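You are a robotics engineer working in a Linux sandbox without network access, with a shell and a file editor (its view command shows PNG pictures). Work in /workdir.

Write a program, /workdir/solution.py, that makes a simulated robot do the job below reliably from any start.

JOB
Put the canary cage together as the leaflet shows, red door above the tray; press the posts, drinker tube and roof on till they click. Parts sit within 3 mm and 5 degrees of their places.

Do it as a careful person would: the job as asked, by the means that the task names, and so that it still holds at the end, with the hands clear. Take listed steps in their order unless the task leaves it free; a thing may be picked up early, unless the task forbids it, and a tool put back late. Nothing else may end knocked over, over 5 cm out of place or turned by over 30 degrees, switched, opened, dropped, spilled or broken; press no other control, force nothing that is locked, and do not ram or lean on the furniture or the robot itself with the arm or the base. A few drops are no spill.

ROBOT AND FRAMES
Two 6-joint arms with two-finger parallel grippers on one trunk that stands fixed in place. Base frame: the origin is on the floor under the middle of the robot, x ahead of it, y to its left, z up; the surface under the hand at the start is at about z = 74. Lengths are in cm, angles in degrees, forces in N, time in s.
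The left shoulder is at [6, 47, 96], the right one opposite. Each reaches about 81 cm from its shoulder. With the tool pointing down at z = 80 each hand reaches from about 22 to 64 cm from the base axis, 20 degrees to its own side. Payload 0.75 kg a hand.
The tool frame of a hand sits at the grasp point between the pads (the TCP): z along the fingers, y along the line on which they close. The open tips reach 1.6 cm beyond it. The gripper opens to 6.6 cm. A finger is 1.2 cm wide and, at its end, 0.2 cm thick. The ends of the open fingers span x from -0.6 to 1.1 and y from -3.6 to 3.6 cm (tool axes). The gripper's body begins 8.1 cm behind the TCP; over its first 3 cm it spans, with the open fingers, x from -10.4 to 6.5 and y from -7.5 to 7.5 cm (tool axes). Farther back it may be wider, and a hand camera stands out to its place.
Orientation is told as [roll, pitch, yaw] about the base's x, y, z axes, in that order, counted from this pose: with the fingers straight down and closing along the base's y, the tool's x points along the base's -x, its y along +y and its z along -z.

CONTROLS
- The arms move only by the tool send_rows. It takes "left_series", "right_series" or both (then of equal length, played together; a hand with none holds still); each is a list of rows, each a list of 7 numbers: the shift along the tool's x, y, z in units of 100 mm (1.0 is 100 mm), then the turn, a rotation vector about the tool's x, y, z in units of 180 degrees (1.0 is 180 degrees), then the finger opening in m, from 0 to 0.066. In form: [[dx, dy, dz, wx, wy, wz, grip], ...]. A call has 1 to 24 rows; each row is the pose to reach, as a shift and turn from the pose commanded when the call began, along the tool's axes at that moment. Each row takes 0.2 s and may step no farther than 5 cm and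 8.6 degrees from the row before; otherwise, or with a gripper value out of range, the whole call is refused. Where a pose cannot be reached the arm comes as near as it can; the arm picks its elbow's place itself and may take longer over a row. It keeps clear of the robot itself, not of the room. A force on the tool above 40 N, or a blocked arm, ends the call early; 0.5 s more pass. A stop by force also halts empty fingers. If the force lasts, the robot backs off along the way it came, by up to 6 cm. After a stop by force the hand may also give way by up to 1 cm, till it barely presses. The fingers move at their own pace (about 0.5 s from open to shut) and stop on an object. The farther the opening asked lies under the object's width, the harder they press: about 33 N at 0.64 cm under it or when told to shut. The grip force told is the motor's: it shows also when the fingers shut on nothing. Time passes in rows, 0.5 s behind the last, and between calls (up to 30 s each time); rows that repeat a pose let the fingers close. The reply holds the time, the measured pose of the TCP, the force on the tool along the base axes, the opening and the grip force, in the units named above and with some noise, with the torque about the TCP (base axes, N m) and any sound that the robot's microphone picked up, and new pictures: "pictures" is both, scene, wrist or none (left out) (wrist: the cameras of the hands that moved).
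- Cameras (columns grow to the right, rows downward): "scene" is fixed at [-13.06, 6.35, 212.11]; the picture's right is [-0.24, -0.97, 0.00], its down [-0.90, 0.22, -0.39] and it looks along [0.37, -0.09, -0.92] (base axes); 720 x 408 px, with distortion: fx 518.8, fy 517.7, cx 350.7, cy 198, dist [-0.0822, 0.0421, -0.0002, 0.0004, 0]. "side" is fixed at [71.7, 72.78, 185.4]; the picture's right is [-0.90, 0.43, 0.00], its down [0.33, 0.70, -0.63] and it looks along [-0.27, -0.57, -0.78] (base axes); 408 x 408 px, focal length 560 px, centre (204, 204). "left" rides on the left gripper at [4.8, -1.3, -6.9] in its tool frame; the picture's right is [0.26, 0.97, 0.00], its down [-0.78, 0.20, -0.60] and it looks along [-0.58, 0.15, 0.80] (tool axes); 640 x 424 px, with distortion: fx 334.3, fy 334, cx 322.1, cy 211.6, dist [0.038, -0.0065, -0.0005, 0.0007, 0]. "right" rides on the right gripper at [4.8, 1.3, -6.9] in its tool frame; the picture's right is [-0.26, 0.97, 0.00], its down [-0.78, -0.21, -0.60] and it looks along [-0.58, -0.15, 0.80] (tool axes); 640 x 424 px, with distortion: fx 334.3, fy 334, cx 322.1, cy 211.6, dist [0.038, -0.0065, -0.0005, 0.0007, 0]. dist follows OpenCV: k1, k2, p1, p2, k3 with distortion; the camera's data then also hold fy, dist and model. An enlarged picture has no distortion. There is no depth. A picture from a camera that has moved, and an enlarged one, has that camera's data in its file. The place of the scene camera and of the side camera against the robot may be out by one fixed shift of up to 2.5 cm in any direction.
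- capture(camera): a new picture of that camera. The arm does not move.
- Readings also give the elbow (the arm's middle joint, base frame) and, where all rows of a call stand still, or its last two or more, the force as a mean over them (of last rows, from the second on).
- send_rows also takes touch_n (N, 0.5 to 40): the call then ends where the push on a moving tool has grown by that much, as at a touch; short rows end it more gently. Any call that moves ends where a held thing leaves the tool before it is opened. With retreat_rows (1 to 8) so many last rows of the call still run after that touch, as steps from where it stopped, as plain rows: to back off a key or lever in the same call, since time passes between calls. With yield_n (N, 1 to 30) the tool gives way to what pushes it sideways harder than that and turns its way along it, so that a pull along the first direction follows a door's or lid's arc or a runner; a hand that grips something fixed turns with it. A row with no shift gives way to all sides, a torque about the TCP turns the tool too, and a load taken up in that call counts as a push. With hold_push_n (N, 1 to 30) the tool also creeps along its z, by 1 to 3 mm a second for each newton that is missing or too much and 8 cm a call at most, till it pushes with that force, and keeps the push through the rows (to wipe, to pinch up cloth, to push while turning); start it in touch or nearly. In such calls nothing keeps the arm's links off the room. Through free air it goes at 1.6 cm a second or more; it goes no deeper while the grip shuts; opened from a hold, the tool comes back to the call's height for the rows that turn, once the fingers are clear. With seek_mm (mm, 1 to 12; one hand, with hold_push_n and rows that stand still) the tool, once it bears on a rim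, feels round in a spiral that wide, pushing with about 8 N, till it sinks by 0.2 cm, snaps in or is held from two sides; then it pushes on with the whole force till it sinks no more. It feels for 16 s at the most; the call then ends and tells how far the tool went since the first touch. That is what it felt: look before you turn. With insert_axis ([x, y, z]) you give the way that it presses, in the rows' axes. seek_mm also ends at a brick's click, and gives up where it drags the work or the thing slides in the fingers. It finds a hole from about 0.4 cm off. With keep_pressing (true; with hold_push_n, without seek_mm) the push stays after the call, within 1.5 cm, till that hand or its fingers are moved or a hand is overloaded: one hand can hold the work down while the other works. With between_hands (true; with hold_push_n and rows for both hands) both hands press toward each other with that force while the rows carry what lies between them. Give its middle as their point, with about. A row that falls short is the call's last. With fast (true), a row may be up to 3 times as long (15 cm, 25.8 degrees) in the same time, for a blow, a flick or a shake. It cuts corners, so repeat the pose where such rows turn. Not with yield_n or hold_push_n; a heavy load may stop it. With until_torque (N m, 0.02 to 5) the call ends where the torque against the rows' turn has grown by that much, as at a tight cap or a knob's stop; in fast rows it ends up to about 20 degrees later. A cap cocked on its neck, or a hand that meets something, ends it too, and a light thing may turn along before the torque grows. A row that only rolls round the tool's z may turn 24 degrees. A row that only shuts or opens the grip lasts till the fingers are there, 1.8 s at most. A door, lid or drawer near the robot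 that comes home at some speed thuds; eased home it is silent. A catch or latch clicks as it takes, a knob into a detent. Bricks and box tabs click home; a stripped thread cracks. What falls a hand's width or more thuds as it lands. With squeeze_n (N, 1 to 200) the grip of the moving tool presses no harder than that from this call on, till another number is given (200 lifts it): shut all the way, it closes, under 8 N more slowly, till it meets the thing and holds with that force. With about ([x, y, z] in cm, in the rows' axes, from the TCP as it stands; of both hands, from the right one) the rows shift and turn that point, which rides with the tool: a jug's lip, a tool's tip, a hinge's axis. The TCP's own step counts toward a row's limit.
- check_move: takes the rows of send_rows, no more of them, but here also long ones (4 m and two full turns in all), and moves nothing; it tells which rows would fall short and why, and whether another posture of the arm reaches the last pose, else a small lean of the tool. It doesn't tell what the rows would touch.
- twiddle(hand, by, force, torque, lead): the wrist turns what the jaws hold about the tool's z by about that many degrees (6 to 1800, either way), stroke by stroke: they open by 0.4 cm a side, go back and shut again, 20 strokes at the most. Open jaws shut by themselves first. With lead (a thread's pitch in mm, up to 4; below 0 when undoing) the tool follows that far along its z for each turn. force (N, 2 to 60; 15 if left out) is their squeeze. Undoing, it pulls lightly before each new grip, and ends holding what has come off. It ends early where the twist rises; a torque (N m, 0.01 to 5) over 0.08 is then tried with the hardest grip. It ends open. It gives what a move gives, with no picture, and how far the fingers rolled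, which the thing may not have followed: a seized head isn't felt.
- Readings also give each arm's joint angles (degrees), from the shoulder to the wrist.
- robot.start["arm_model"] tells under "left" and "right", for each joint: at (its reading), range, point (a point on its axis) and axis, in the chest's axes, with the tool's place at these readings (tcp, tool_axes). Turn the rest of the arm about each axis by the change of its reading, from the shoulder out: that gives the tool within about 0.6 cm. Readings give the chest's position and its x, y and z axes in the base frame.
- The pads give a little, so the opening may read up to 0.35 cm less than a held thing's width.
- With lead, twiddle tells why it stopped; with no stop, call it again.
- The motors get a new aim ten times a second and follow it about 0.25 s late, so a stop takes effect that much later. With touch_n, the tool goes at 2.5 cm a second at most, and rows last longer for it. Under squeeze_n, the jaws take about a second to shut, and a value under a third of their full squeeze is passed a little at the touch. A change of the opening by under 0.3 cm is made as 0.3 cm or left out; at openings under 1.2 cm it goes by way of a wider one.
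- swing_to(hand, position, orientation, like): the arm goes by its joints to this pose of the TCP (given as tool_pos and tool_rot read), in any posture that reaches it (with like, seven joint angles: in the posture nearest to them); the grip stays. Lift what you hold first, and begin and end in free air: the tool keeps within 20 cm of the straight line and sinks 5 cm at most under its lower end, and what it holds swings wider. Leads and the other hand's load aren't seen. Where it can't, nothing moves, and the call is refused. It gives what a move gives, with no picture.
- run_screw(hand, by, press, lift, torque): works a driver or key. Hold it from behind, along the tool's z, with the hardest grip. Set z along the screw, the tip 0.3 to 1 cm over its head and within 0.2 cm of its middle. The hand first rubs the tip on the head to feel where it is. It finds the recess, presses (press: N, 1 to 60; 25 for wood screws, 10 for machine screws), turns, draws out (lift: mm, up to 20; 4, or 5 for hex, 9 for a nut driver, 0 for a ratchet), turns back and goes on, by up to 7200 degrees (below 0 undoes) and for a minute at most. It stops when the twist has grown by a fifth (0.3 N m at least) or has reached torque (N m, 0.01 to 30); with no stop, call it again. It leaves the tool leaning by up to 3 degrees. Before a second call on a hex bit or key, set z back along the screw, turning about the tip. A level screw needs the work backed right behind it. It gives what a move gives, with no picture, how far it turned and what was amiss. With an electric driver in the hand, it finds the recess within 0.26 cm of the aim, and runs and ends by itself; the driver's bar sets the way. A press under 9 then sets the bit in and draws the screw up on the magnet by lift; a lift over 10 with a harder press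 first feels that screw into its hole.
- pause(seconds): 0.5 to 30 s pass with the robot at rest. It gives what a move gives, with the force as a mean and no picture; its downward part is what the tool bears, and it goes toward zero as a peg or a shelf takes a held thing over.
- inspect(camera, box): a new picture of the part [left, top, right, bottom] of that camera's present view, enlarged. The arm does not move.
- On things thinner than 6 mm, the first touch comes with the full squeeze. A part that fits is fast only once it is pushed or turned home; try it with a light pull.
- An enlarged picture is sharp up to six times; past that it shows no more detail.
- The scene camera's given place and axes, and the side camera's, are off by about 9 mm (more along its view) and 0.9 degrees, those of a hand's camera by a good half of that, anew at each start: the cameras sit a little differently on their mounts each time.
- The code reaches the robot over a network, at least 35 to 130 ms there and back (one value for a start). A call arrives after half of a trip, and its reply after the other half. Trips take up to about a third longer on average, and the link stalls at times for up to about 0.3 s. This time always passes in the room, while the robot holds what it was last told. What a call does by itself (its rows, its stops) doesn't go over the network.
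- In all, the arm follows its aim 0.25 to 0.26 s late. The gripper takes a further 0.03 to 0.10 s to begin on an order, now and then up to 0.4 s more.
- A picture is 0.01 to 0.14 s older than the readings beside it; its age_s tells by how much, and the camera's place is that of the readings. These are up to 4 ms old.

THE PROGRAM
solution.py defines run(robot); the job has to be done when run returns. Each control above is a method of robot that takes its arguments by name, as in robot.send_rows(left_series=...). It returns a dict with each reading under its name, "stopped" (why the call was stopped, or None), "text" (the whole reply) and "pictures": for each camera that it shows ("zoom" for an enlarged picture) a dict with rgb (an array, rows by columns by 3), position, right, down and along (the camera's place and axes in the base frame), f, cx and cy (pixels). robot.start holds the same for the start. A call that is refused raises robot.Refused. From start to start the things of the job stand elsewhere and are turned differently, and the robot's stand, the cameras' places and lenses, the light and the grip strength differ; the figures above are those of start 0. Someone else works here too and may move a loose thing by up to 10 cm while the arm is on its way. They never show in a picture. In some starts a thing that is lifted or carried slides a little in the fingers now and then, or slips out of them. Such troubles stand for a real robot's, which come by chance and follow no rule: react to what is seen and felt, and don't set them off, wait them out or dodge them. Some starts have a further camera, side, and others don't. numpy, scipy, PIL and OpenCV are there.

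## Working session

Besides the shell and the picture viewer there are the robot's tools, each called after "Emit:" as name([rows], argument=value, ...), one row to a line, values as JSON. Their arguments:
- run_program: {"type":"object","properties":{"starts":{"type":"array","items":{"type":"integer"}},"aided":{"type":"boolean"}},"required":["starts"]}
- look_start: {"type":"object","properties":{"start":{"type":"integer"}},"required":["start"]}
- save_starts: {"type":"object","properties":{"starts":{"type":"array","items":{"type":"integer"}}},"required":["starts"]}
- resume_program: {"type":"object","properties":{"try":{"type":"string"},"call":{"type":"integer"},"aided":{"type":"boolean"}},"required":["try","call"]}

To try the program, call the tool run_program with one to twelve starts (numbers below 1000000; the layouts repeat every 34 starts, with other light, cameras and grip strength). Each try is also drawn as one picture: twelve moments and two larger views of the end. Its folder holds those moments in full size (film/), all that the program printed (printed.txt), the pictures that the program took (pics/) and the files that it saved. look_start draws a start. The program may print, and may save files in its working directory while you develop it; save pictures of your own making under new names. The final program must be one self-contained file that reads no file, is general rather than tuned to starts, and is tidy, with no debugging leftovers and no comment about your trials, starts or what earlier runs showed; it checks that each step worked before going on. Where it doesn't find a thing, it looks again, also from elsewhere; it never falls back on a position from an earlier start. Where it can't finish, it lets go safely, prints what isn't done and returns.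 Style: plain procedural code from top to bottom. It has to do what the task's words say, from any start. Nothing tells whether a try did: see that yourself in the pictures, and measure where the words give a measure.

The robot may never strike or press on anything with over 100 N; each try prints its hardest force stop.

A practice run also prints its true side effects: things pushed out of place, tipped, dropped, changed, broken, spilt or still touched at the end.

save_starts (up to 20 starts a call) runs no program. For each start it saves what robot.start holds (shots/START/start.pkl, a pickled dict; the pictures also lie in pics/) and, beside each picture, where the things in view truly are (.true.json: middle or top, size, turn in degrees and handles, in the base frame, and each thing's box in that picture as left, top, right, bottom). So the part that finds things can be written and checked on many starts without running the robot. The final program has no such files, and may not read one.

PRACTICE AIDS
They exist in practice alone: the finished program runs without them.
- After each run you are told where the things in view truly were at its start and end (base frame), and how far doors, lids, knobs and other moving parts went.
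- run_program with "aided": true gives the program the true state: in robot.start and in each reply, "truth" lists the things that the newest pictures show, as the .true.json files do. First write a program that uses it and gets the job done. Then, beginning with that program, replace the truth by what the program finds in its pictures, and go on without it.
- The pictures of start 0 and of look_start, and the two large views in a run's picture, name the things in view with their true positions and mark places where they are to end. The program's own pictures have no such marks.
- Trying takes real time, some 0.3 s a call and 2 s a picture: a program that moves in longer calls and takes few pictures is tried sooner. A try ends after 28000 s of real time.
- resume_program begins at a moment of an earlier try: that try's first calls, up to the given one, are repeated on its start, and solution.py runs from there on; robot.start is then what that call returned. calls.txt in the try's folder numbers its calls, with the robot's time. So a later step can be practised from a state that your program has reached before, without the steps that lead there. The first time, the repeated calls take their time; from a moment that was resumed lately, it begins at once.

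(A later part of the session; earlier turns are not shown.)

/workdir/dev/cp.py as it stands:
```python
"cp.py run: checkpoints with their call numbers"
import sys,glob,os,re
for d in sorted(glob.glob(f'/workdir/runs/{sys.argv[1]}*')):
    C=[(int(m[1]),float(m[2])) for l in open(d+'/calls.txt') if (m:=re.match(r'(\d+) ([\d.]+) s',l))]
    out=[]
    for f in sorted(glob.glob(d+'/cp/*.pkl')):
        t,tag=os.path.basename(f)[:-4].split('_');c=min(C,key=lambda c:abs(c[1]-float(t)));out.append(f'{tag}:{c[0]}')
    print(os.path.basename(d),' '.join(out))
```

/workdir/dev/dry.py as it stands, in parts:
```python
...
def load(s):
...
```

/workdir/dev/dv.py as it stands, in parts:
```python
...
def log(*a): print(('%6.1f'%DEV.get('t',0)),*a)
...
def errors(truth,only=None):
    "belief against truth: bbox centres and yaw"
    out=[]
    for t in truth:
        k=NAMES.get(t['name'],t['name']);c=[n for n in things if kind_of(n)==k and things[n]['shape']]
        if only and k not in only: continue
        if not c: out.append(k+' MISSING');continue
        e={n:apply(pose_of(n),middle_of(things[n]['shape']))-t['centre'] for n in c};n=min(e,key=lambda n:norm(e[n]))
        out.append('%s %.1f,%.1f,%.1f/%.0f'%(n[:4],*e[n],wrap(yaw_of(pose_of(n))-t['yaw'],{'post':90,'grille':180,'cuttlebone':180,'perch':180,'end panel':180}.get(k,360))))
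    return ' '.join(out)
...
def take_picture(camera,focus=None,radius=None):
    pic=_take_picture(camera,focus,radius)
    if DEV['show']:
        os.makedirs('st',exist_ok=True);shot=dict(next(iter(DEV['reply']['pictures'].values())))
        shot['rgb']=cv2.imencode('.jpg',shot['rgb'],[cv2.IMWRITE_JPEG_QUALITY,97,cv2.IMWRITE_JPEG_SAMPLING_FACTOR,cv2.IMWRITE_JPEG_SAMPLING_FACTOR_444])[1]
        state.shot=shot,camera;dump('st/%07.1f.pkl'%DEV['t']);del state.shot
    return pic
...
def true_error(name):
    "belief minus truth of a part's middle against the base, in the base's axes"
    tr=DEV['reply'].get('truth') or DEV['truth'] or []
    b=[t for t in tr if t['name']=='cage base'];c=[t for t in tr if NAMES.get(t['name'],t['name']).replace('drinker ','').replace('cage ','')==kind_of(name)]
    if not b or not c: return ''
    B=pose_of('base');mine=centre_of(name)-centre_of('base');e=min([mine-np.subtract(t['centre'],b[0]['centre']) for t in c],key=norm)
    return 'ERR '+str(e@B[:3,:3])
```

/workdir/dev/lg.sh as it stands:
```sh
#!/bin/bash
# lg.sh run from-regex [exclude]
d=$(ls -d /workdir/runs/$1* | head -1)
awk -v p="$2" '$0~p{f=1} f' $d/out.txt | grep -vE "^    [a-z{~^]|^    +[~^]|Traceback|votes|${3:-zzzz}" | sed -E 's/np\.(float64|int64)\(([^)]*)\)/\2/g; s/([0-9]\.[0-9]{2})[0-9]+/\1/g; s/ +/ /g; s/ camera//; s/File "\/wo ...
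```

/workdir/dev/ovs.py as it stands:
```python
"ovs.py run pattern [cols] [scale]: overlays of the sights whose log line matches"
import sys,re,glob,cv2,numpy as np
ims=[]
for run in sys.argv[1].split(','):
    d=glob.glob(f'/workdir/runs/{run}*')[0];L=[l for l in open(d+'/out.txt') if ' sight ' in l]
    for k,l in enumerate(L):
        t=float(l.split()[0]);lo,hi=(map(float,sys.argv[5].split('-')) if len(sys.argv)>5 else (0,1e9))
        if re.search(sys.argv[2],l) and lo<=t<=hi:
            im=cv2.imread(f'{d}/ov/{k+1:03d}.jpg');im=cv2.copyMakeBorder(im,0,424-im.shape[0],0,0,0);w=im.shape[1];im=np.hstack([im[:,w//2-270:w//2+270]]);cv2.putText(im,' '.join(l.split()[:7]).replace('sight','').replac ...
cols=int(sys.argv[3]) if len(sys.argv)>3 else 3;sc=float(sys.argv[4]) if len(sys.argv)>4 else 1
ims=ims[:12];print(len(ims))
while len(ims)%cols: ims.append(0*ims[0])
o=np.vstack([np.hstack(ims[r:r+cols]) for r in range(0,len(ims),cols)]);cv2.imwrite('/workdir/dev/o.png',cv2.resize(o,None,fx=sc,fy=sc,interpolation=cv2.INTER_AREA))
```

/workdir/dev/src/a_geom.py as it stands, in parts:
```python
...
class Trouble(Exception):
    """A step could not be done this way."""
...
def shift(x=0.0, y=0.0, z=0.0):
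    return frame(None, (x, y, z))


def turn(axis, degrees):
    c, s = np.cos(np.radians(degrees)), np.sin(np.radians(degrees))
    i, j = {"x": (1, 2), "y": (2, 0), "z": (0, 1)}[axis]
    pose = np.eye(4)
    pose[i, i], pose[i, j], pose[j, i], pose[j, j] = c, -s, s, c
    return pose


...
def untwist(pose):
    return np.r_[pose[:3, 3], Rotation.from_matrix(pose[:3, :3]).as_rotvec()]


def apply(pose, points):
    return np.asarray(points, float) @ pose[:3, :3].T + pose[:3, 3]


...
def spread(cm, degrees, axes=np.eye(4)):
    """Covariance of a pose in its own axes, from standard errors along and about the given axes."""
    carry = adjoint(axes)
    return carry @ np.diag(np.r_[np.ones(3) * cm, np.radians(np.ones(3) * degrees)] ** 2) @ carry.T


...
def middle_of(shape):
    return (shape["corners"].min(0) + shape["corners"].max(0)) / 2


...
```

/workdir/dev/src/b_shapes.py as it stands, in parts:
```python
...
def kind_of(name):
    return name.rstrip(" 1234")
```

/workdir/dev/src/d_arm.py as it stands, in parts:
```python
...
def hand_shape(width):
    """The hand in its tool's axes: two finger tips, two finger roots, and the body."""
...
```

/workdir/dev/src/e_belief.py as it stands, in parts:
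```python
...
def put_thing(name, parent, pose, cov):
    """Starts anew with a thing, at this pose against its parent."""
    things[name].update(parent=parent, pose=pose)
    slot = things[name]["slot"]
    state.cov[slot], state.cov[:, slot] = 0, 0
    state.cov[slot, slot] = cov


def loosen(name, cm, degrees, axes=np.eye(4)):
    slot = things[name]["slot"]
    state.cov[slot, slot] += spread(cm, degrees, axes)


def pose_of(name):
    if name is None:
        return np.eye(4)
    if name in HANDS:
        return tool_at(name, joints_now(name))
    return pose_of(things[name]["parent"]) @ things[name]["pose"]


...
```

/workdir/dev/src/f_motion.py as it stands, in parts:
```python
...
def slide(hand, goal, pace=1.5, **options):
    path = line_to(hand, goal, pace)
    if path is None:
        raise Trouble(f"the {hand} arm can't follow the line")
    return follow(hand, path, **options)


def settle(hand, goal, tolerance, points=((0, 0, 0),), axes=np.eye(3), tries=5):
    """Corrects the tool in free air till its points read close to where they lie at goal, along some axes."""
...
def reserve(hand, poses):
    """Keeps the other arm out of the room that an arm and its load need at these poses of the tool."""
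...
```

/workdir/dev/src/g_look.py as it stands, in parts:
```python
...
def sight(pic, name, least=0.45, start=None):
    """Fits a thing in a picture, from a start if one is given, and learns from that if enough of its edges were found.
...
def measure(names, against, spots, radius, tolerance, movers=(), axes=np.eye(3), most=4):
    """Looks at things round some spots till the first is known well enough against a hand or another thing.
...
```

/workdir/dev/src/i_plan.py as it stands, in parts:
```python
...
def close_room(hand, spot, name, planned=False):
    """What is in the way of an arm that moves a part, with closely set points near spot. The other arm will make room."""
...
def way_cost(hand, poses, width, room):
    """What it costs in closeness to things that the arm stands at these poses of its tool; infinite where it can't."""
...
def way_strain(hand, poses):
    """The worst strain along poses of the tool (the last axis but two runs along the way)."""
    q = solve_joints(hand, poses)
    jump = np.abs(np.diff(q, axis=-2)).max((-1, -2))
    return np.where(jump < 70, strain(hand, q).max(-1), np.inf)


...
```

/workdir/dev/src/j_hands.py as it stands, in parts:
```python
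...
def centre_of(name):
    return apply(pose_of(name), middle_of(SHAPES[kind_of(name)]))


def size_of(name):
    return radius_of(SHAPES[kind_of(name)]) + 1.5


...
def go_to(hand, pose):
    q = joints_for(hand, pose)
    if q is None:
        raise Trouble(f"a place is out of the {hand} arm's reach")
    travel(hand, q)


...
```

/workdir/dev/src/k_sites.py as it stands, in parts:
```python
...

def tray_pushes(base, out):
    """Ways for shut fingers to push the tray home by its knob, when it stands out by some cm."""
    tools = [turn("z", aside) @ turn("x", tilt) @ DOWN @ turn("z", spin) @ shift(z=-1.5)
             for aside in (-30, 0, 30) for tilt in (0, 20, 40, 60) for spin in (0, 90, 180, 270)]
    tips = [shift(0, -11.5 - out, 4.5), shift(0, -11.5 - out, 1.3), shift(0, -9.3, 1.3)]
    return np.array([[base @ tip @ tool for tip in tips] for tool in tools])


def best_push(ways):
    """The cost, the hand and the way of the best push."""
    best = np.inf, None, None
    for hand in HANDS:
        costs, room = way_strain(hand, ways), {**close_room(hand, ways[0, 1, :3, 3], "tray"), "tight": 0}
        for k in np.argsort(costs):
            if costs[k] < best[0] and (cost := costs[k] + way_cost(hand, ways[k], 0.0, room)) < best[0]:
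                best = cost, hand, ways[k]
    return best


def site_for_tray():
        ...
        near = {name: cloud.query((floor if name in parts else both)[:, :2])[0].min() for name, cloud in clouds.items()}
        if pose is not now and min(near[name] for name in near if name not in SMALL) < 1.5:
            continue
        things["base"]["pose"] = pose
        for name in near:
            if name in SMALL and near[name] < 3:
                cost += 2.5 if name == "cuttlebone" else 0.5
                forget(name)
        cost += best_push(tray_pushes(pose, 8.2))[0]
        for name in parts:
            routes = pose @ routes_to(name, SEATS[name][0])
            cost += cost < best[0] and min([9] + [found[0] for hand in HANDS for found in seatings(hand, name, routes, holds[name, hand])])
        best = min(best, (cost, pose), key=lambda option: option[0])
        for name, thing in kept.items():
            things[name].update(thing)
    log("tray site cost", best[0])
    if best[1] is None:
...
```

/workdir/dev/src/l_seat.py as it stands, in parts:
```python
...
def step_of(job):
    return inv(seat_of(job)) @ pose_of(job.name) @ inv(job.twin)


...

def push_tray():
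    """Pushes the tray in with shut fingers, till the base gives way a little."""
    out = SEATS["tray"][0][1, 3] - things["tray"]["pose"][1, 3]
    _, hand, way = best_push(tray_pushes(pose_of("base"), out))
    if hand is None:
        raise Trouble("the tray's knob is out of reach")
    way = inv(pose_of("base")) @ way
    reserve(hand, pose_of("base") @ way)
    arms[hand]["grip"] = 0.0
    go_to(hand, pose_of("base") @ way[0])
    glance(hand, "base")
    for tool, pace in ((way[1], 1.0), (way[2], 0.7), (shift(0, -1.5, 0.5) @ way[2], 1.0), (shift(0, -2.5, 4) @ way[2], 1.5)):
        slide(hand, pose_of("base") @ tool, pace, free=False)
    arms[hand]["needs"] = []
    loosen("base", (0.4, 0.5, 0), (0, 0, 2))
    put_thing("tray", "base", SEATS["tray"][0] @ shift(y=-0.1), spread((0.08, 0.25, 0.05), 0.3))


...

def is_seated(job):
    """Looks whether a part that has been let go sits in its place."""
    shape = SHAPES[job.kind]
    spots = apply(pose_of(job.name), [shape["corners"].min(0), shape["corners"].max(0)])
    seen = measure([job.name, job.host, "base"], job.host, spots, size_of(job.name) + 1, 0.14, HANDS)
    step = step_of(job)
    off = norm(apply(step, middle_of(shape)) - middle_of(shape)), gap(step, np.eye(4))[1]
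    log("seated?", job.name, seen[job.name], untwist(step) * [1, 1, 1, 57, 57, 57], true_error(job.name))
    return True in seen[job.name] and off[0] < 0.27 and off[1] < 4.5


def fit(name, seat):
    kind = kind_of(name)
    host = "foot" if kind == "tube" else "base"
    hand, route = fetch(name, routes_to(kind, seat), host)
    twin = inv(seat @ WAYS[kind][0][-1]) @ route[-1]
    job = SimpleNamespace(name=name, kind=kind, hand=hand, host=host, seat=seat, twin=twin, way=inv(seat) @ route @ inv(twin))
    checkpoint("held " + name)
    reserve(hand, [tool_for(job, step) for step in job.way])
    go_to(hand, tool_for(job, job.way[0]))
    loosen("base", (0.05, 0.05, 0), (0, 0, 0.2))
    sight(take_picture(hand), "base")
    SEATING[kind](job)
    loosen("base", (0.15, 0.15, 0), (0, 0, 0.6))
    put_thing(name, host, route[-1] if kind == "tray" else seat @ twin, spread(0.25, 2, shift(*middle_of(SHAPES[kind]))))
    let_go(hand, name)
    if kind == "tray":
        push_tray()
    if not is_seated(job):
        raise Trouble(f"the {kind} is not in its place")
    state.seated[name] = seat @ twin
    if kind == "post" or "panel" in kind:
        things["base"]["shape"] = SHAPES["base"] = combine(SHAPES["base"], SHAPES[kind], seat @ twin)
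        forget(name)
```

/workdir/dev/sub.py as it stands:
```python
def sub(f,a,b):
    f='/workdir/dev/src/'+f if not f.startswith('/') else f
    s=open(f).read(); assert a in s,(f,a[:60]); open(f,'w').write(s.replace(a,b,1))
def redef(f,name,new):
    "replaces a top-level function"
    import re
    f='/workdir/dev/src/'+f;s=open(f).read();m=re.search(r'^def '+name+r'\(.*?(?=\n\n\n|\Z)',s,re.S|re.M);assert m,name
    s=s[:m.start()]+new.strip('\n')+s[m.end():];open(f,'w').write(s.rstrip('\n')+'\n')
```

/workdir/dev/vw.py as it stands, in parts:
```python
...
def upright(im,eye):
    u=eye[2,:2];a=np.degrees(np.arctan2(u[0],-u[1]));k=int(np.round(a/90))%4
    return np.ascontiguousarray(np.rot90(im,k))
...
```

Emit:
resume_program(try="022_start3", call=355, aided=true)

```text
start 3: the program ran to its end; ended at 899 s after 78 calls; force stops 0; side effects: none; picture: runs/024_start3/film.png
truly, at the start (base frame, cm): cage base middle [40.8, -7.1, 76.3], turned 83.0 degrees; dirt tray middle [25.0, 21.1, 75.0], turned -92.0 degrees; floor grille middle [22.9, -21.9, 75.1], turned -84.0 degrees; door panel middle [52.4, 24.6, 81.5], turned -66.0 degrees; clip panel middle [55.2, 25.9, 81.5], turned 114.0 degrees; end panel middle [44.2, 28.8, 81.5], turned -66.0 degrees; end panel middle [50.1, 15.7, 81.5], turned -66.0 degrees; perch middle [32.0, -31.8, 75.8], turned 2.0 degrees; perch middle [35.6, -31.7, 75.8], turned 2.0 degrees; cuttlebone middle [42.6, -51.2, 77.5], turned -85.0 degrees; seed feeder middle [24.4, -39.4, 76.0], turned 25.0 degrees; seed feeder middle [25.0, -56.2, 76.0], turned -96.0 degrees; drinker foot middle [24.3, -2.8, 76.1], turned -14.0 degrees; corner post middle [56.3, 1.1, 83.0], turned -96.0 degrees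; corner post middle [55.8, -3.9, 83.0], turned -96.0 degrees; corner post middle [55.3, -8.9, 83.0], turned -96.0 degrees
truly, at the end (base frame, cm): cage base middle [34.1, -2.2, 76.3], turned -90.0 degrees; dirt tray middle [31.6, -2.2, 75.4], turned -90.0 degrees; floor grille middle [34.2, -2.2, 77.7], turned 90.0 degrees; door panel middle [28.6, -2.2, 85.5], turned -90.0 degrees; clip panel middle [39.3, -2.2, 85.5], turned 90.0 degrees; end panel middle [34.1, 7.8, 85.5], turned -180.0 degrees; end panel middle [34.1, -12.2, 85.5], turned 179.0 degrees; perch middle [34.2, 2.3, 85.6], turned -90.0 degrees; perch middle [34.2, -6.7, 85.6], turned -90.0 degrees; cuttlebone middle [39.0, -2.1, 86.9], turned 89.0 degrees; seed feeder middle [24.4, -39.4, 76.0], turned 25.0 degrees; seed feeder middle [25.0, -56.2, 76.0], turned -96.0 degrees; drinker foot middle [33.7, 36.2, 76.1], turned -40.0 degrees; corner post middle [28.1, -12.2, 85.3], turned 179.0 degrees; corner post middle [28.2, 7.8, 85.3], turned 180.0 degrees; corner post middle [40.1, -12.3, 85.3], turned -179.0 degrees
done 15
```

```bash
cd /workdir/dev; ./lg.sh 024 "STEP 13" "settle|votes|errors" | cut -c1-150 | tail -90
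```

```text
 742.2 measure perch 1 doubt 0.13 {'perch 1': []}
 744.8 grip right perch 1 width 1.04 of 1.20 off [ 0.01 0.02 0.04 0.29 -0.11 -0.13]
 746.0 sight right perch 1: share 0.83 d2 0.7 [-0.04 -0.01 0.05 -0.41 0.1 -0.09]
 746.0 plan perch 1 {'cost': 0.02, 'hand': 'right', 'hold': 0.0, 'route': 3}
 746.0 == checkpoint held perch 1 cpu 14
 754.6 sight right base: share 0.60 d2 1.9 [ 0.22 0.3 -0.11 0.33 -0.22 0.07]
 754.6 sight left base: share 0.65 d2 3.2 [ 0.01 -0.03 -0.03 -0.06 -0.18 0.19]
 754.6 sight left perch 1: share 0.79 d2 4.8 [-0.02 -0.27 -0.03 1.39 0.04 -0.22]
 754.6 measure perch 1 doubt 0.09 {'perch 1': [True], 'base': [True]}
 759.2 lead [0. 0. 9.5] miss [-0.26 -0.11 0.13] force [ 5.3 10. 1.1] width 1.04 ERR [-0.07 0.01 -7.59]
 761.8 lead [0. 0. 3.5] miss [ 0.09 -0.11 0.05] force [0.3 1. 1.8] width 1.04 ERR [-0.02 0.01 -7.57]
 761.8 wider base: share 0.46 -> 0.46 d2 1
 761.8 sight right base: share 0.46 d2 0.5 [-0.07 0.05 0.04 0.02 0.12 0.01]
 761.8 sight right perch 1: share 0.88 d2 0.6 [ 0.01 -0.02 -0.01 -0.06 -0.01 0.17]
 761.8 measure perch 1 doubt 0.09 {'perch 1': [True], 'base': [True]}
 769.6 lead [0. 0. 2.5] miss [0.17 0.18 0.03] force [-2. -2.5 0.4] width 1.04 ERR [ 0.07 0. -7.68]
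 773.5 lead [0. 0. 0.4] miss [-0.09 0.08 0.36] force [0.5 0.6 3.5] width 1.04 ERR [ 0. 0.01 -7.66]
 776.1 sight right base: share 0.58 d2 1.6 [ 0.1 0.05 -0.18 0.03 -0.03 0.1 ]
 776.1 sight right perch 1: share 0.89 d2 0.2 [ 0.03 0.01 0.04 0.75 0.1 -0.1 ]
 786.7 sight right base: share 0.58 d2 1.2 [-0.21 0.12 -0.06 0.06 0.17 -0.17]
 786.7 sight right perch 1: share 0.85 d2 0.9 [ 0.02 0.06 -0.03 -0.66 -0.42 -0.02]
 786.7 measure perch 1 doubt 0.11 {'perch 1': [True, True], 'base': [True, True]}
 786.7 seated? perch 1 [True, True] [ 0.04 0.07 0. 0.11 -0.28 -0.03] ERR [ 0.04 0. -7.61]
 786.7 == checkpoint s14 cpu 32
 786.7 STEP 14 perch
 786.7 plan perch 2 {'cost': 0.51, 'hand': 'right', 'hold': 0.5, 'route': 5}
 794.7 sight right perch 2: share 0.81 d2 2.0 [-0.16 -0.2 0.11 -0.24 0.13 -0.12]
 796.3 measure perch 2 doubt 0.13 {'perch 2': []}
 798.9 grip right perch 2 width 1.04 of 1.20 off [-0.1 -0.09 0. 0.12 -0.08 -0.01]
 800.1 sight right perch 2: share 0.91 d2 0.2 [-0.01 0. -0.02 0.19 0.01 -0.22]
 800.1 plan perch 2 {'cost': 0.0, 'hand': 'right', 'hold': 0.0, 'route': 5}
 800.1 == checkpoint held perch 2 cpu 36
 808.2 sight right base: share 0.56 d2 0.7 [ 0.06 0.12 -0.04 0.15 -0.01 0.26]
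 808.2 sight scene base: share 0.57 d2 2.1 [-0.12 -0.11 0.03 -0.04 -0. 0.01]
 808.2 sight scene perch 2: share 0.79 d2 11.2 [-0.17 -0.28 0.3 0.2 0.05 0.09]
 808.2 measure perch 2 doubt 0.09 {'perch 2': [True], 'base': [True]}
 813.3 lead [0. 0. 9.5] miss [-0.11 0.11 -0.06] force [-4.1 -3.5 0.1] width 1.04 ERR [-0.12 -0.07 -7.48]
 816.0 lead [0. 0. 3.5] miss [-0.17 0.17 0.04] force [0.1 0. 2. ] width 1.04 ERR [-0.08 -0.1 -7.47]
 816.0 sight right base: share 0.56 d2 0.6 [-0.07 0.04 -0.02 0.04 0.1 -0.04]
 816.0 sight right perch 2: share 0.89 d2 0.3 [ 0.02 0.01 -0.02 0. 0. 0. ]
 816.0 measure perch 2 doubt 0.08 {'perch 2': [True], 'base': [True]}
 822.3 lead [0. 0. 2.5] miss [-0.15 0.13 0.12] force [0.1 0.5 1.9] width 1.04 ERR [ 0.04 -0.14 -7.5 ]
 824.9 lead [0. 0. 0.4] miss [-0.01 0.1 0.16] force [0.5 0.1 1.9] width 1.04 ERR [ 0.09 -0.06 -7.55]
 827.5 sight right base: share 0.55 d2 1.8 [ 0.07 0.03 -0.03 0.01 0.21 -0.09]
 827.5 sight right perch 2: share 0.84 d2 0.3 [-0. 0.12 0.03 0.51 -0. 0.26]
 835.2 wider base: share 0.48 -> 0.49 d2 1
 835.2 sight right base: share 0.48 d2 0.9 [-0.05 0.21 0.03 0.2 0.12 -0.1 ]
 835.2 sight right perch 2: share 0.84 d2 0.1 [-0. 0.03 -0. -0.45 0.12 -0.17]
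 835.2 measure perch 2 doubt 0.12 {'perch 2': [True, True], 'base': [True, True]}
 835.2 seated? perch 2 [True, True] [0. 0.14 0.02 0.07 0.11 0.07] ERR [-0. -0.03 -7.59]
 835.2 == checkpoint s15 cpu 53
 835.2 STEP 15 cuttlebone
 835.2 plan cuttlebone {'cost': 0.98, 'hand': 'right', 'hold': 0.6, 'route': 1}
 842.9 wider cuttlebone: share 0.41 -> 0.42 d2 4
 842.9 sight right cuttlebone: share 0.41 d2 3.6 [-0.26 0.33 0.03 0.45 0.22 -0.2 ]
 844.4 sight right cuttlebone: share 0.57 d2 1.2 [-0.26 0.3 -0.16 0.68 -2.24 -0.21]
 844.4 measure cuttlebone doubt 0.14 {'cuttlebone': [True]}
 849.9 grip right cuttlebone width 3.08 of 3.10 off [ 0.05 0.01 -0.04 -0.02 0.16 0.03]
 851.3 sight right cuttlebone: share 0.70 d2 3.7 [ 0.09 0.09 0.17 -0.26 -0.05 2.02]
 851.3 plan cuttlebone {'cost': 0.23, 'hand': 'right', 'hold': 0.0, 'route': 1}
 851.3 == checkpoint held cuttlebone cpu 56
 863.3 sight right base: share 0.59 d2 1.9 [ 0.21 0.02 0. -0.27 -0.14 -0.09]
 863.3 measure cuttlebone doubt 0.06 {'cuttlebone': [], 'base': []}
 865.5 lead [-0. 2.99 10.47] miss [ 0.04 -0.13 -0.13] force [3.4 9.1 0.5] width 3.1 ERR [-0.03 -0.01 -7.58]
 868.6 lead [-0. 1.49 3.47] miss [ 0.06 -0.1 0.18] force [0.1 1.4 1.8] width 3.1 ERR [-0.02 0.08 -7.57]
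 868.6 sight right base: share 0.70 d2 5.5 [-0.22 0.06 0.14 -0.02 0.15 -0.01]
 868.6 sight right cuttlebone: share 0.60 d2 0.7 [ 0.01 0.01 0.05 -0.19 0.14 0.59]
 868.6 measure cuttlebone doubt 0.05 {'cuttlebone': [True], 'base': [True]}
 872.5 lead [-0. 0.49 2.97] miss [-0.01 -0.05 0.12] force [-4.7 -6.3 -0.3] width 3.1 ERR [ 0.17 0.03 -7.62]
 874.3 lead [-0. 0.49 0.87] miss [ 0.02 -0.08 0.14] force [1.2 0.9 1.8] width 3.1 ERR [ 0.24 -0.03 -7.7 ]
 876.9 sight right base: share 0.61 d2 8.1 [ 0.17 -0.05 -0.25 0.04 -0.37 -0.07]
 876.9 wider cuttlebone: share 0.45 -> 0.59 d2 16
 876.9 sight right cuttlebone: share 0.59 d2 10.9 [-0.07 -0.64 0.43 -3.61 -0.93 10.84]
 885.9 sight right base: share 0.64 d2 0.8 [ 0.01 -0.14 -0.06 -0.18 -0.12 -0.03]
 885.9 wider cuttlebone: share 0.29 -> 0.66 d2 0
 885.9 sight right cuttlebone: share 0.66 d2 16.1 [-0.03 0.12 0.24 13.99 -1.35 -8.53]
 892.7 sight right base: share 0.67 d2 0.9 [ 0.28 -0.03 -0.03 -0.11 -0.37 -0.04]
 892.7 wider cuttlebone: share 0.45 -> 0.64 d2 5
 892.7 sight right cuttlebone: share 0.64 d2 2.1 [-0.15 0.05 0.06 -0.34 0.38 -5.6 ]
 898.5 sight right base: share 0.56 d2 3.2 [ 0.21 0.18 -0.15 -0.13 -0.29 -0.21]
 898.5 wider cuttlebone: share 0.37 -> 0.49 d2 5
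 898.5 sight right cuttlebone: share 0.37 d2 5.4 [ 0.08 -0.1 0.02 -0.14 0.44 -0.47]
 898.5 measure cuttlebone doubt 0.26 {'cuttlebone': [True, True, True, False], 'base': [True, True, True, True]}
 898.5 seated? cuttlebone [True, True, True, False] [ 0.26 0.47 0.68 -10.22 0.2 -3.12] ERR [-0.07 -0.18 -7.03]
 dv.py", line 137, in dev_run
 m_run.py", line 82, in do_step
 m_run.py", line 82, in <lambda>
 m_run.py", line 74, in fit_next
 l_seat.py", line 186, in fit
dv.Trouble: the cuttlebone is not in its place
```

```bash
cd /workdir/dev; python ovs.py 024 "cuttlebone" 3 0.8 868-900; cat dry_a.txt dry_b.txt
```

```text
5
0 cpu 155 t 694 grips 26 []
1 cpu 141 t 659 grips 26 []
6 cpu 168 t 700 grips 26 []
7 cpu 153 t 710 grips 26 []
```

View /workdir/dev/o.png

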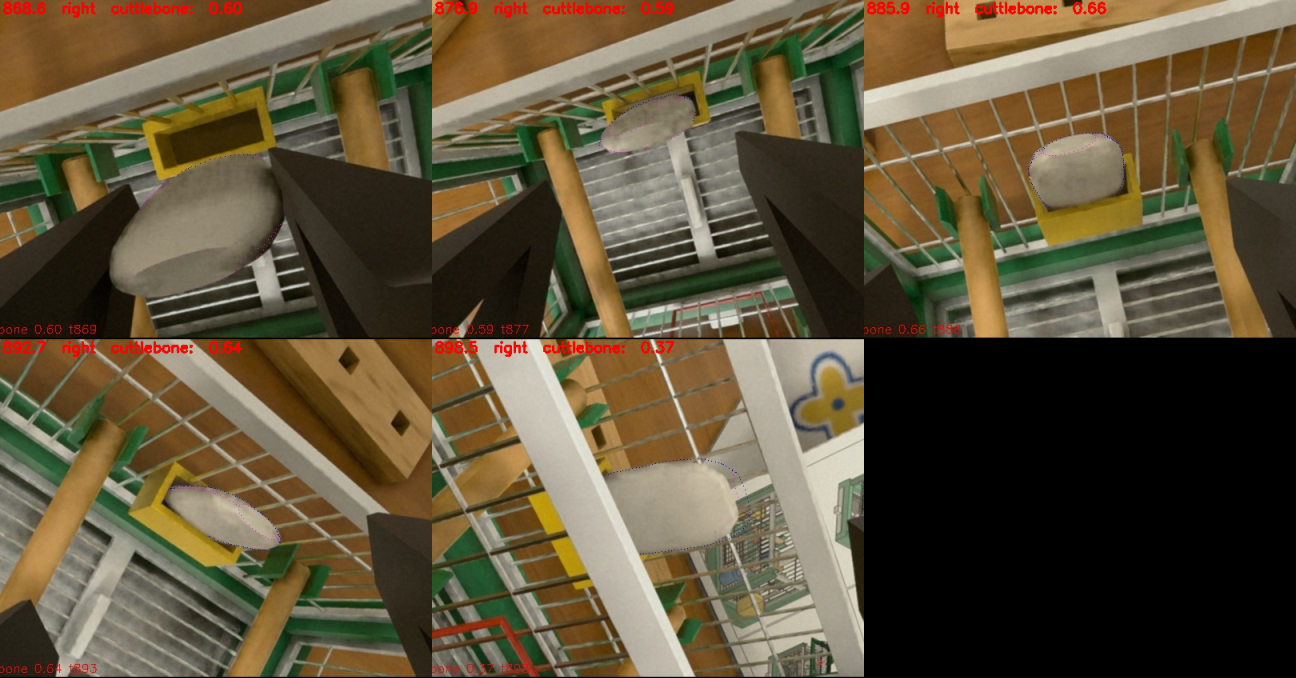

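```bash
cd /workdir/dev; cat > t.py <<'E'
from dv import *
for f in sorted(glob.glob('/workdir/runs/024*/st/*.pkl'))[-7:]:
    D=pickle.load(open(f,'rb'));print(f[-11:],[t for t in D['truth'] if t['name'] in('cuttlebone',)])
print([t for t in D['truth'] if t['name'] in('cage base','clip panel')])
D=pickle.load(open(sorted(glob.glob('/workdir/runs/024*/st/*.pkl'))[0],'rb'));print([t for t in D['truth'] if t['name'] in('cuttlebone',)])
E
python t.py; ls ../runs/024*/ ../runs/024*/film; cat m_cuttle.py | head -40
```

```text
00851.3.pkl [{'name': 'cuttlebone', 'centre': [42.6, -51.1, 80.8], 'size': [3.2, 1.0, 7.0], 'yaw': -86.0, 'tilt': 1, 'foot_top_z': [77.3, 84.4]}]
00863.3.pkl [{'name': 'cuttlebone', 'centre': [36.4, -2.1, 97.2], 'size': [3.2, 1.0, 7.0], 'yaw': 93.0, 'tilt': 8, 'foot_top_z': [93.7, 100.8]}]
00868.6.pkl [{'name': 'cuttlebone', 'centre': [37.8, -2.3, 90.3], 'size': [3.2, 1.0, 7.0], 'yaw': 93.0, 'tilt': 8, 'foot_top_z': [86.7, 93.9]}]
00876.9.pkl [{'name': 'cuttlebone', 'centre': [39.0, -2.1, 86.9], 'size': [3.2, 1.0, 7.0], 'yaw': 89.0, 'tilt': 10, 'foot_top_z': [83.3, 90.4]}]
00885.9.pkl [{'name': 'cuttlebone', 'centre': [39.0, -2.1, 86.9], 'size': [3.2, 1.0, 7.0], 'yaw': 89.0, 'tilt': 10, 'foot_top_z': [83.3, 90.4]}]
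00892.7.pkl [{'name': 'cuttlebone', 'centre': [39.0, -2.1, 86.9], 'size': [3.2, 1.0, 7.0], 'yaw': 89.0, 'tilt': 10, 'foot_top_z': [83.3, 90.4]}]
00898.5.pkl [{'name': 'cuttlebone', 'centre': [39.0, -2.1, 86.9], 'size': [3.2, 1.0, 7.0], 'yaw': 89.0, 'tilt': 10, 'foot_top_z': [83.3, 90.4]}]
[{'name': 'cage base', 'centre': [34.1, -2.2, 76.3], 'size': [22.8, 14.8, 4.6], 'yaw': -90.0, 'tilt': 0, 'foot_top_z': [74.0, 78.6]}, {'name': 'clip panel', 'centre': [39.3, -2.2, 85.5], 'size': [19.0, 1.9, 13.9], 'yaw': 90.0, 'tilt': 0, 'foot_top_z': [78.6, 92.5]}]
[{'name': 'cuttlebone', 'centre': [42.6, -51.2, 77.5], 'size': [3.2, 1.0, 7.0], 'yaw': -85.0, 'tilt': 0, 'foot_top_z': [74.0, 81.0]}]
../runs/024_start3/:
calls.txt
cp
fail.pkl
film
film.png
out.txt
ov
pics
printed.txt
solution.py
st

../runs/024_start3/film:
00_718s.png
01_718s.png
02_757s.png
03_757s.png
04_798s.png
05_798s.png
06_843s.png
07_843s.png
08_893s.png
09_893s.png
10_899s.png
11_899s.png
from wb import *
def build(d):
    Z=[0,.4,1.1,2.2,3.5];R=[d[f'r{k}'] for k in range(4)]+[1.6];T=[d[f't{k}'] for k in range(4)]+[.5]
    a=np.arange(12)*np.pi/6
    return make_shape([solid([(r*np.cos(b),t*np.sin(b),3.5+s*(3.5-z)) for z,r,t in zip(Z,R,T) for b in a for s in(-1,1)],WHITE)],.15)
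D=dict(r0=.6,r1=1.05,r2=1.35,r3=1.55,t0=.2,t1=.33,t2=.42,t3=.48)
L=load('013_start0:cuttle:1.3.4,013_start24:cuttle:1.2.3.4,013_start7:cuttle')
V=views_of(L,lambda e:tp(e,'cuttlebone'))
for v in V: v[1]=best_fit(v[0],build(D),v[1],spread(.3,(1,1,2)),v[0]['others'])[0]
D,P,C=fit_dims(build,D,list(D),V,np.eye(4),spans=(12,10,7,5,4),eye=(.1,.5),cov=spread(.01,.05),sig=.1)
draw(build(D),V,C,6,size=316)
a,b=cv2.imread('o1.png'),cv2.imread('o.png');W=max(a.shape[1],b.shape[1]);cv2.imwrite('o.png',np.vstack([np.pad(i,((0,0),(0,W-i.shape[1]),(0,0))) for i in(a,b)]))
```

```bash
cd /workdir/dev; cat > e.py <<'E'
from sub import *
redef('k_sites.py','tray_pushes','''
def pushes(base, spots):
    """Ways for shut fingers to push along the base's y axis, with their leading corner passing through some spots."""
    tools = [turn("z", aside) @ turn("x", tilt) @ DOWN @ turn("z", spin) @ shift(-0.14, 0, -1.6)
             for aside in (-30, 0, 30) for tilt in (0, 20, 30, 40, 60) for spin in (0, 90, 180, 270)]
    tips = [point for point in hand_shape(0.0)["corners"] if point[2] > 1]
    return np.array([[base @ shift(*spot) @ shift(y=-apply(tool, tips)[:, 1].max()) @ tool for spot in spots] for tool in tools])


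def tray_pushes(base, out):
    return pushes(base, [(0, -11 - out, 4.5), (0, -11 - out, 1.3), (0, -9.1, 1.3)])
''')
redef('k_sites.py','best_push','''
def best_push(name, ways):
    """The cost, the hand and the way of the best push on a part."""
    best = np.inf, None, None
    for hand in HANDS:
        costs, room = way_strain(hand, ways), {**close_room(hand, ways[0, 1, :3, 3], name), "tight": 0}
        for k in np.argsort(costs):
            if costs[k] < best[0] and (cost := costs[k] + way_cost(hand, ways[k], 0.0, room)) < best[0]:
                best = cost, hand, ways[k]
    return best
''')
sub('k_sites.py','best_push(tray_pushes(pose, 8.2))','best_push("tray", tray_pushes(pose, 8.2))')
redef('l_seat.py','push_tray','''
def push(name, ways):
    """Pushes a part with shut fingers along the best of some ways, and draws the hand back."""
    _, hand, way = best_push(name, ways)
    if hand is None:
        raise Trouble(f"the {name} can't be pushed home")
    way = inv(pose_of("base")) @ way
    reserve(hand, pose_of("base") @ way)
    arms[hand]["grip"] = 0.0
    go_to(hand, pose_of("base") @ way[0])
    sight(take_picture(hand), "base")
    slide(hand, pose_of("base") @ way[1], 1.0)
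    measure(["base"], hand, [(pose_of("base") @ way[2])[:3, 3]], 12, 0.12, (), pose_of("base")[:3, 1:3].T, 2)
    settle(hand, pose_of("base") @ way[1], 0.15, tries=2)
    slide(hand, pose_of("base") @ way[2], 0.5, free=False)
    log("pushed", name, (inv(pose_of("base")) @ pose_of(hand) - way[2])[:3, 3], arms[hand]["force"])
    for back in ((0, -1.2, 0.4), (0, -2.5, 5)):
        slide(hand, pose_of("base") @ shift(*back) @ way[2], 1.0, free=False)
    arms[hand]["needs"] = []
    loosen("base", (0.3, 0.4, 0), (0, 0, 1.5))


def push_tray():
    """Pushes the tray in by its knob, till the base gives way a little."""
    push("tray", tray_pushes(pose_of("base"), SEATS["tray"][0][1, 3] - things["tray"]["pose"][1, 3]))
    put_thing("tray", "base", SEATS["tray"][0] @ shift(y=-0.1), spread((0.08, 0.25, 0.05), 0.3))


def right_cuttlebone():
    """The cuttlebone is let go leaning; a push on its top, as far as the wires, stands it upright."""
    push("cuttlebone", pushes(pose_of("base"), [(0, 1.8, 21), (0, 3, 14.9), (0, 5, 14.9)]))
''')
redef('l_seat.py','is_seated','''
def is_seated(job):
    """Looks whether a part that has been let go sits in its place."""
    corners = SHAPES[job.kind]["corners"]
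    spots = apply(pose_of(job.name), [corners.min(0), corners.max(0)])
    seen = measure([job.name, job.host, "base"], job.host, spots, size_of(job.name) + 1, 0.16, HANDS)
    off = norm(apply(step_of(job), corners) - corners, axis=1).max()
    log("seated?", job.name, seen[job.name], "off %.2f" % off, untwist(step_of(job)) * [1, 1, 1, 57, 57, 57], true_error(job.name))
    return True in seen[job.name] and off < 0.6
''')
sub('l_seat.py','''    if kind == "tray":
        push_tray()
''','''    if kind == "tray":
        push_tray()
    if kind == "cuttlebone":
        right_cuttlebone()
''')
sub('/workdir/dev/dv.py',"mine=centre_of(name)-centre_of('base');e=min([mine-np.subtract(t['centre'],b[0]['centre']) for t in c],key=norm)\n    return 'ERR '+str(e@B[:3,:3])",
"mine=centre_of(name)-apply(B,(0,0,2.3));t=min(c,key=lambda t:norm(mine-np.subtract(t['centre'],b[0]['centre'])));e=mine-np.subtract(t['centre'],b[0]['centre'])\n    return 'ERR '+str(e@B[:3,:3])+' tilt %d'%t['tilt']")
sub('/workdir/dev/dv.py',"e={n:apply(pose_of(n),middle_of(things[n]['shape']))-t['centre'] for n in c}","e={n:apply(pose_of(n),(0,0,2.3) if n=='base' else middle_of(SHAPES[kind_of(n)]))-t['centre'] for n in c}")
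sub('/workdir/dev/dv.py',"if kind_of(n)==k and things[n]['shape']]","if kind_of(n)==k]")
E
python e.py; python cp.py 024; cat dry_a.txt dry_b.txt
```

```text
024_start3 heldperch1:361 s14:379 heldperch2:386 s15:402 heldcuttlebone:413
0 cpu 155 t 694 grips 26 []
1 cpu 141 t 659 grips 26 []
2 cpu 158 t 690 grips 26 []
6 cpu 168 t 700 grips 26 []
7 cpu 153 t 710 grips 26 []
8 cpu 142 t 678 grips 26 []
```

Emit:
resume_program(try="024_start3", call=413, aided=true)

```text
start 3: the program ran to its end; ended at 1103 s after 115 calls; force stops 0; side effects: none; picture: runs/025_start3/film.png
truly, at the start (base frame, cm): cage base middle [40.8, -7.1, 76.3], turned 83.0 degrees; dirt tray middle [25.0, 21.1, 75.0], turned -92.0 degrees; floor grille middle [22.9, -21.9, 75.1], turned -84.0 degrees; door panel middle [52.4, 24.6, 81.5], turned -66.0 degrees; clip panel middle [55.2, 25.9, 81.5], turned 114.0 degrees; end panel middle [44.2, 28.8, 81.5], turned -66.0 degrees; end panel middle [50.1, 15.7, 81.5], turned -66.0 degrees; perch middle [32.0, -31.8, 75.8], turned 2.0 degrees; perch middle [35.6, -31.7, 75.8], turned 2.0 degrees; cuttlebone middle [42.6, -51.2, 77.5], turned -85.0 degrees; seed feeder middle [24.4, -39.4, 76.0], turned 25.0 degrees; seed feeder middle [25.0, -56.2, 76.0], turned -96.0 degrees; drinker foot middle [24.3, -2.8, 76.1], turned -14.0 degrees; corner post middle [56.3, 1.1, 83.0], turned -96.0 degrees; corner post middle [55.8, -3.9, 83.0], turned -96.0 degrees; corner post middle [55.3, -8.9, 83.0], turned -96.0 degrees
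truly, at the end (base frame, cm): cage base middle [34.0, -2.4, 76.3], turned -90.0 degrees; dirt tray middle [31.5, -2.4, 75.4], turned -90.0 degrees; floor grille middle [34.1, -2.3, 77.7], turned 90.0 degrees; door panel middle [28.4, -2.4, 85.6], turned -90.0 degrees; clip panel middle [39.2, -2.4, 85.5], turned 90.0 degrees; end panel middle [34.0, 7.6, 85.5], turned -180.0 degrees; end panel middle [34.0, -12.4, 85.5], turned 180.0 degrees; perch middle [34.1, 2.1, 85.6], turned -90.0 degrees; perch middle [34.1, -6.9, 85.6], turned -90.0 degrees; cuttlebone middle [39.1, -2.3, 86.9], turned 90.0 degrees; seed feeder middle [34.1, -13.8, 81.9], turned 0.0 degrees; seed feeder middle [25.0, -56.2, 76.0], turned -96.0 degrees; drinker foot middle [27.3, -9.7, 82.8], turned -90.0 degrees; corner post middle [28.0, -12.4, 85.3], turned 179.0 degrees; corner post middle [28.1, 7.6, 85.3], turned 180.0 degrees; corner post middle [40.0, -12.4, 85.3], turned -179.0 degrees
done 20
```

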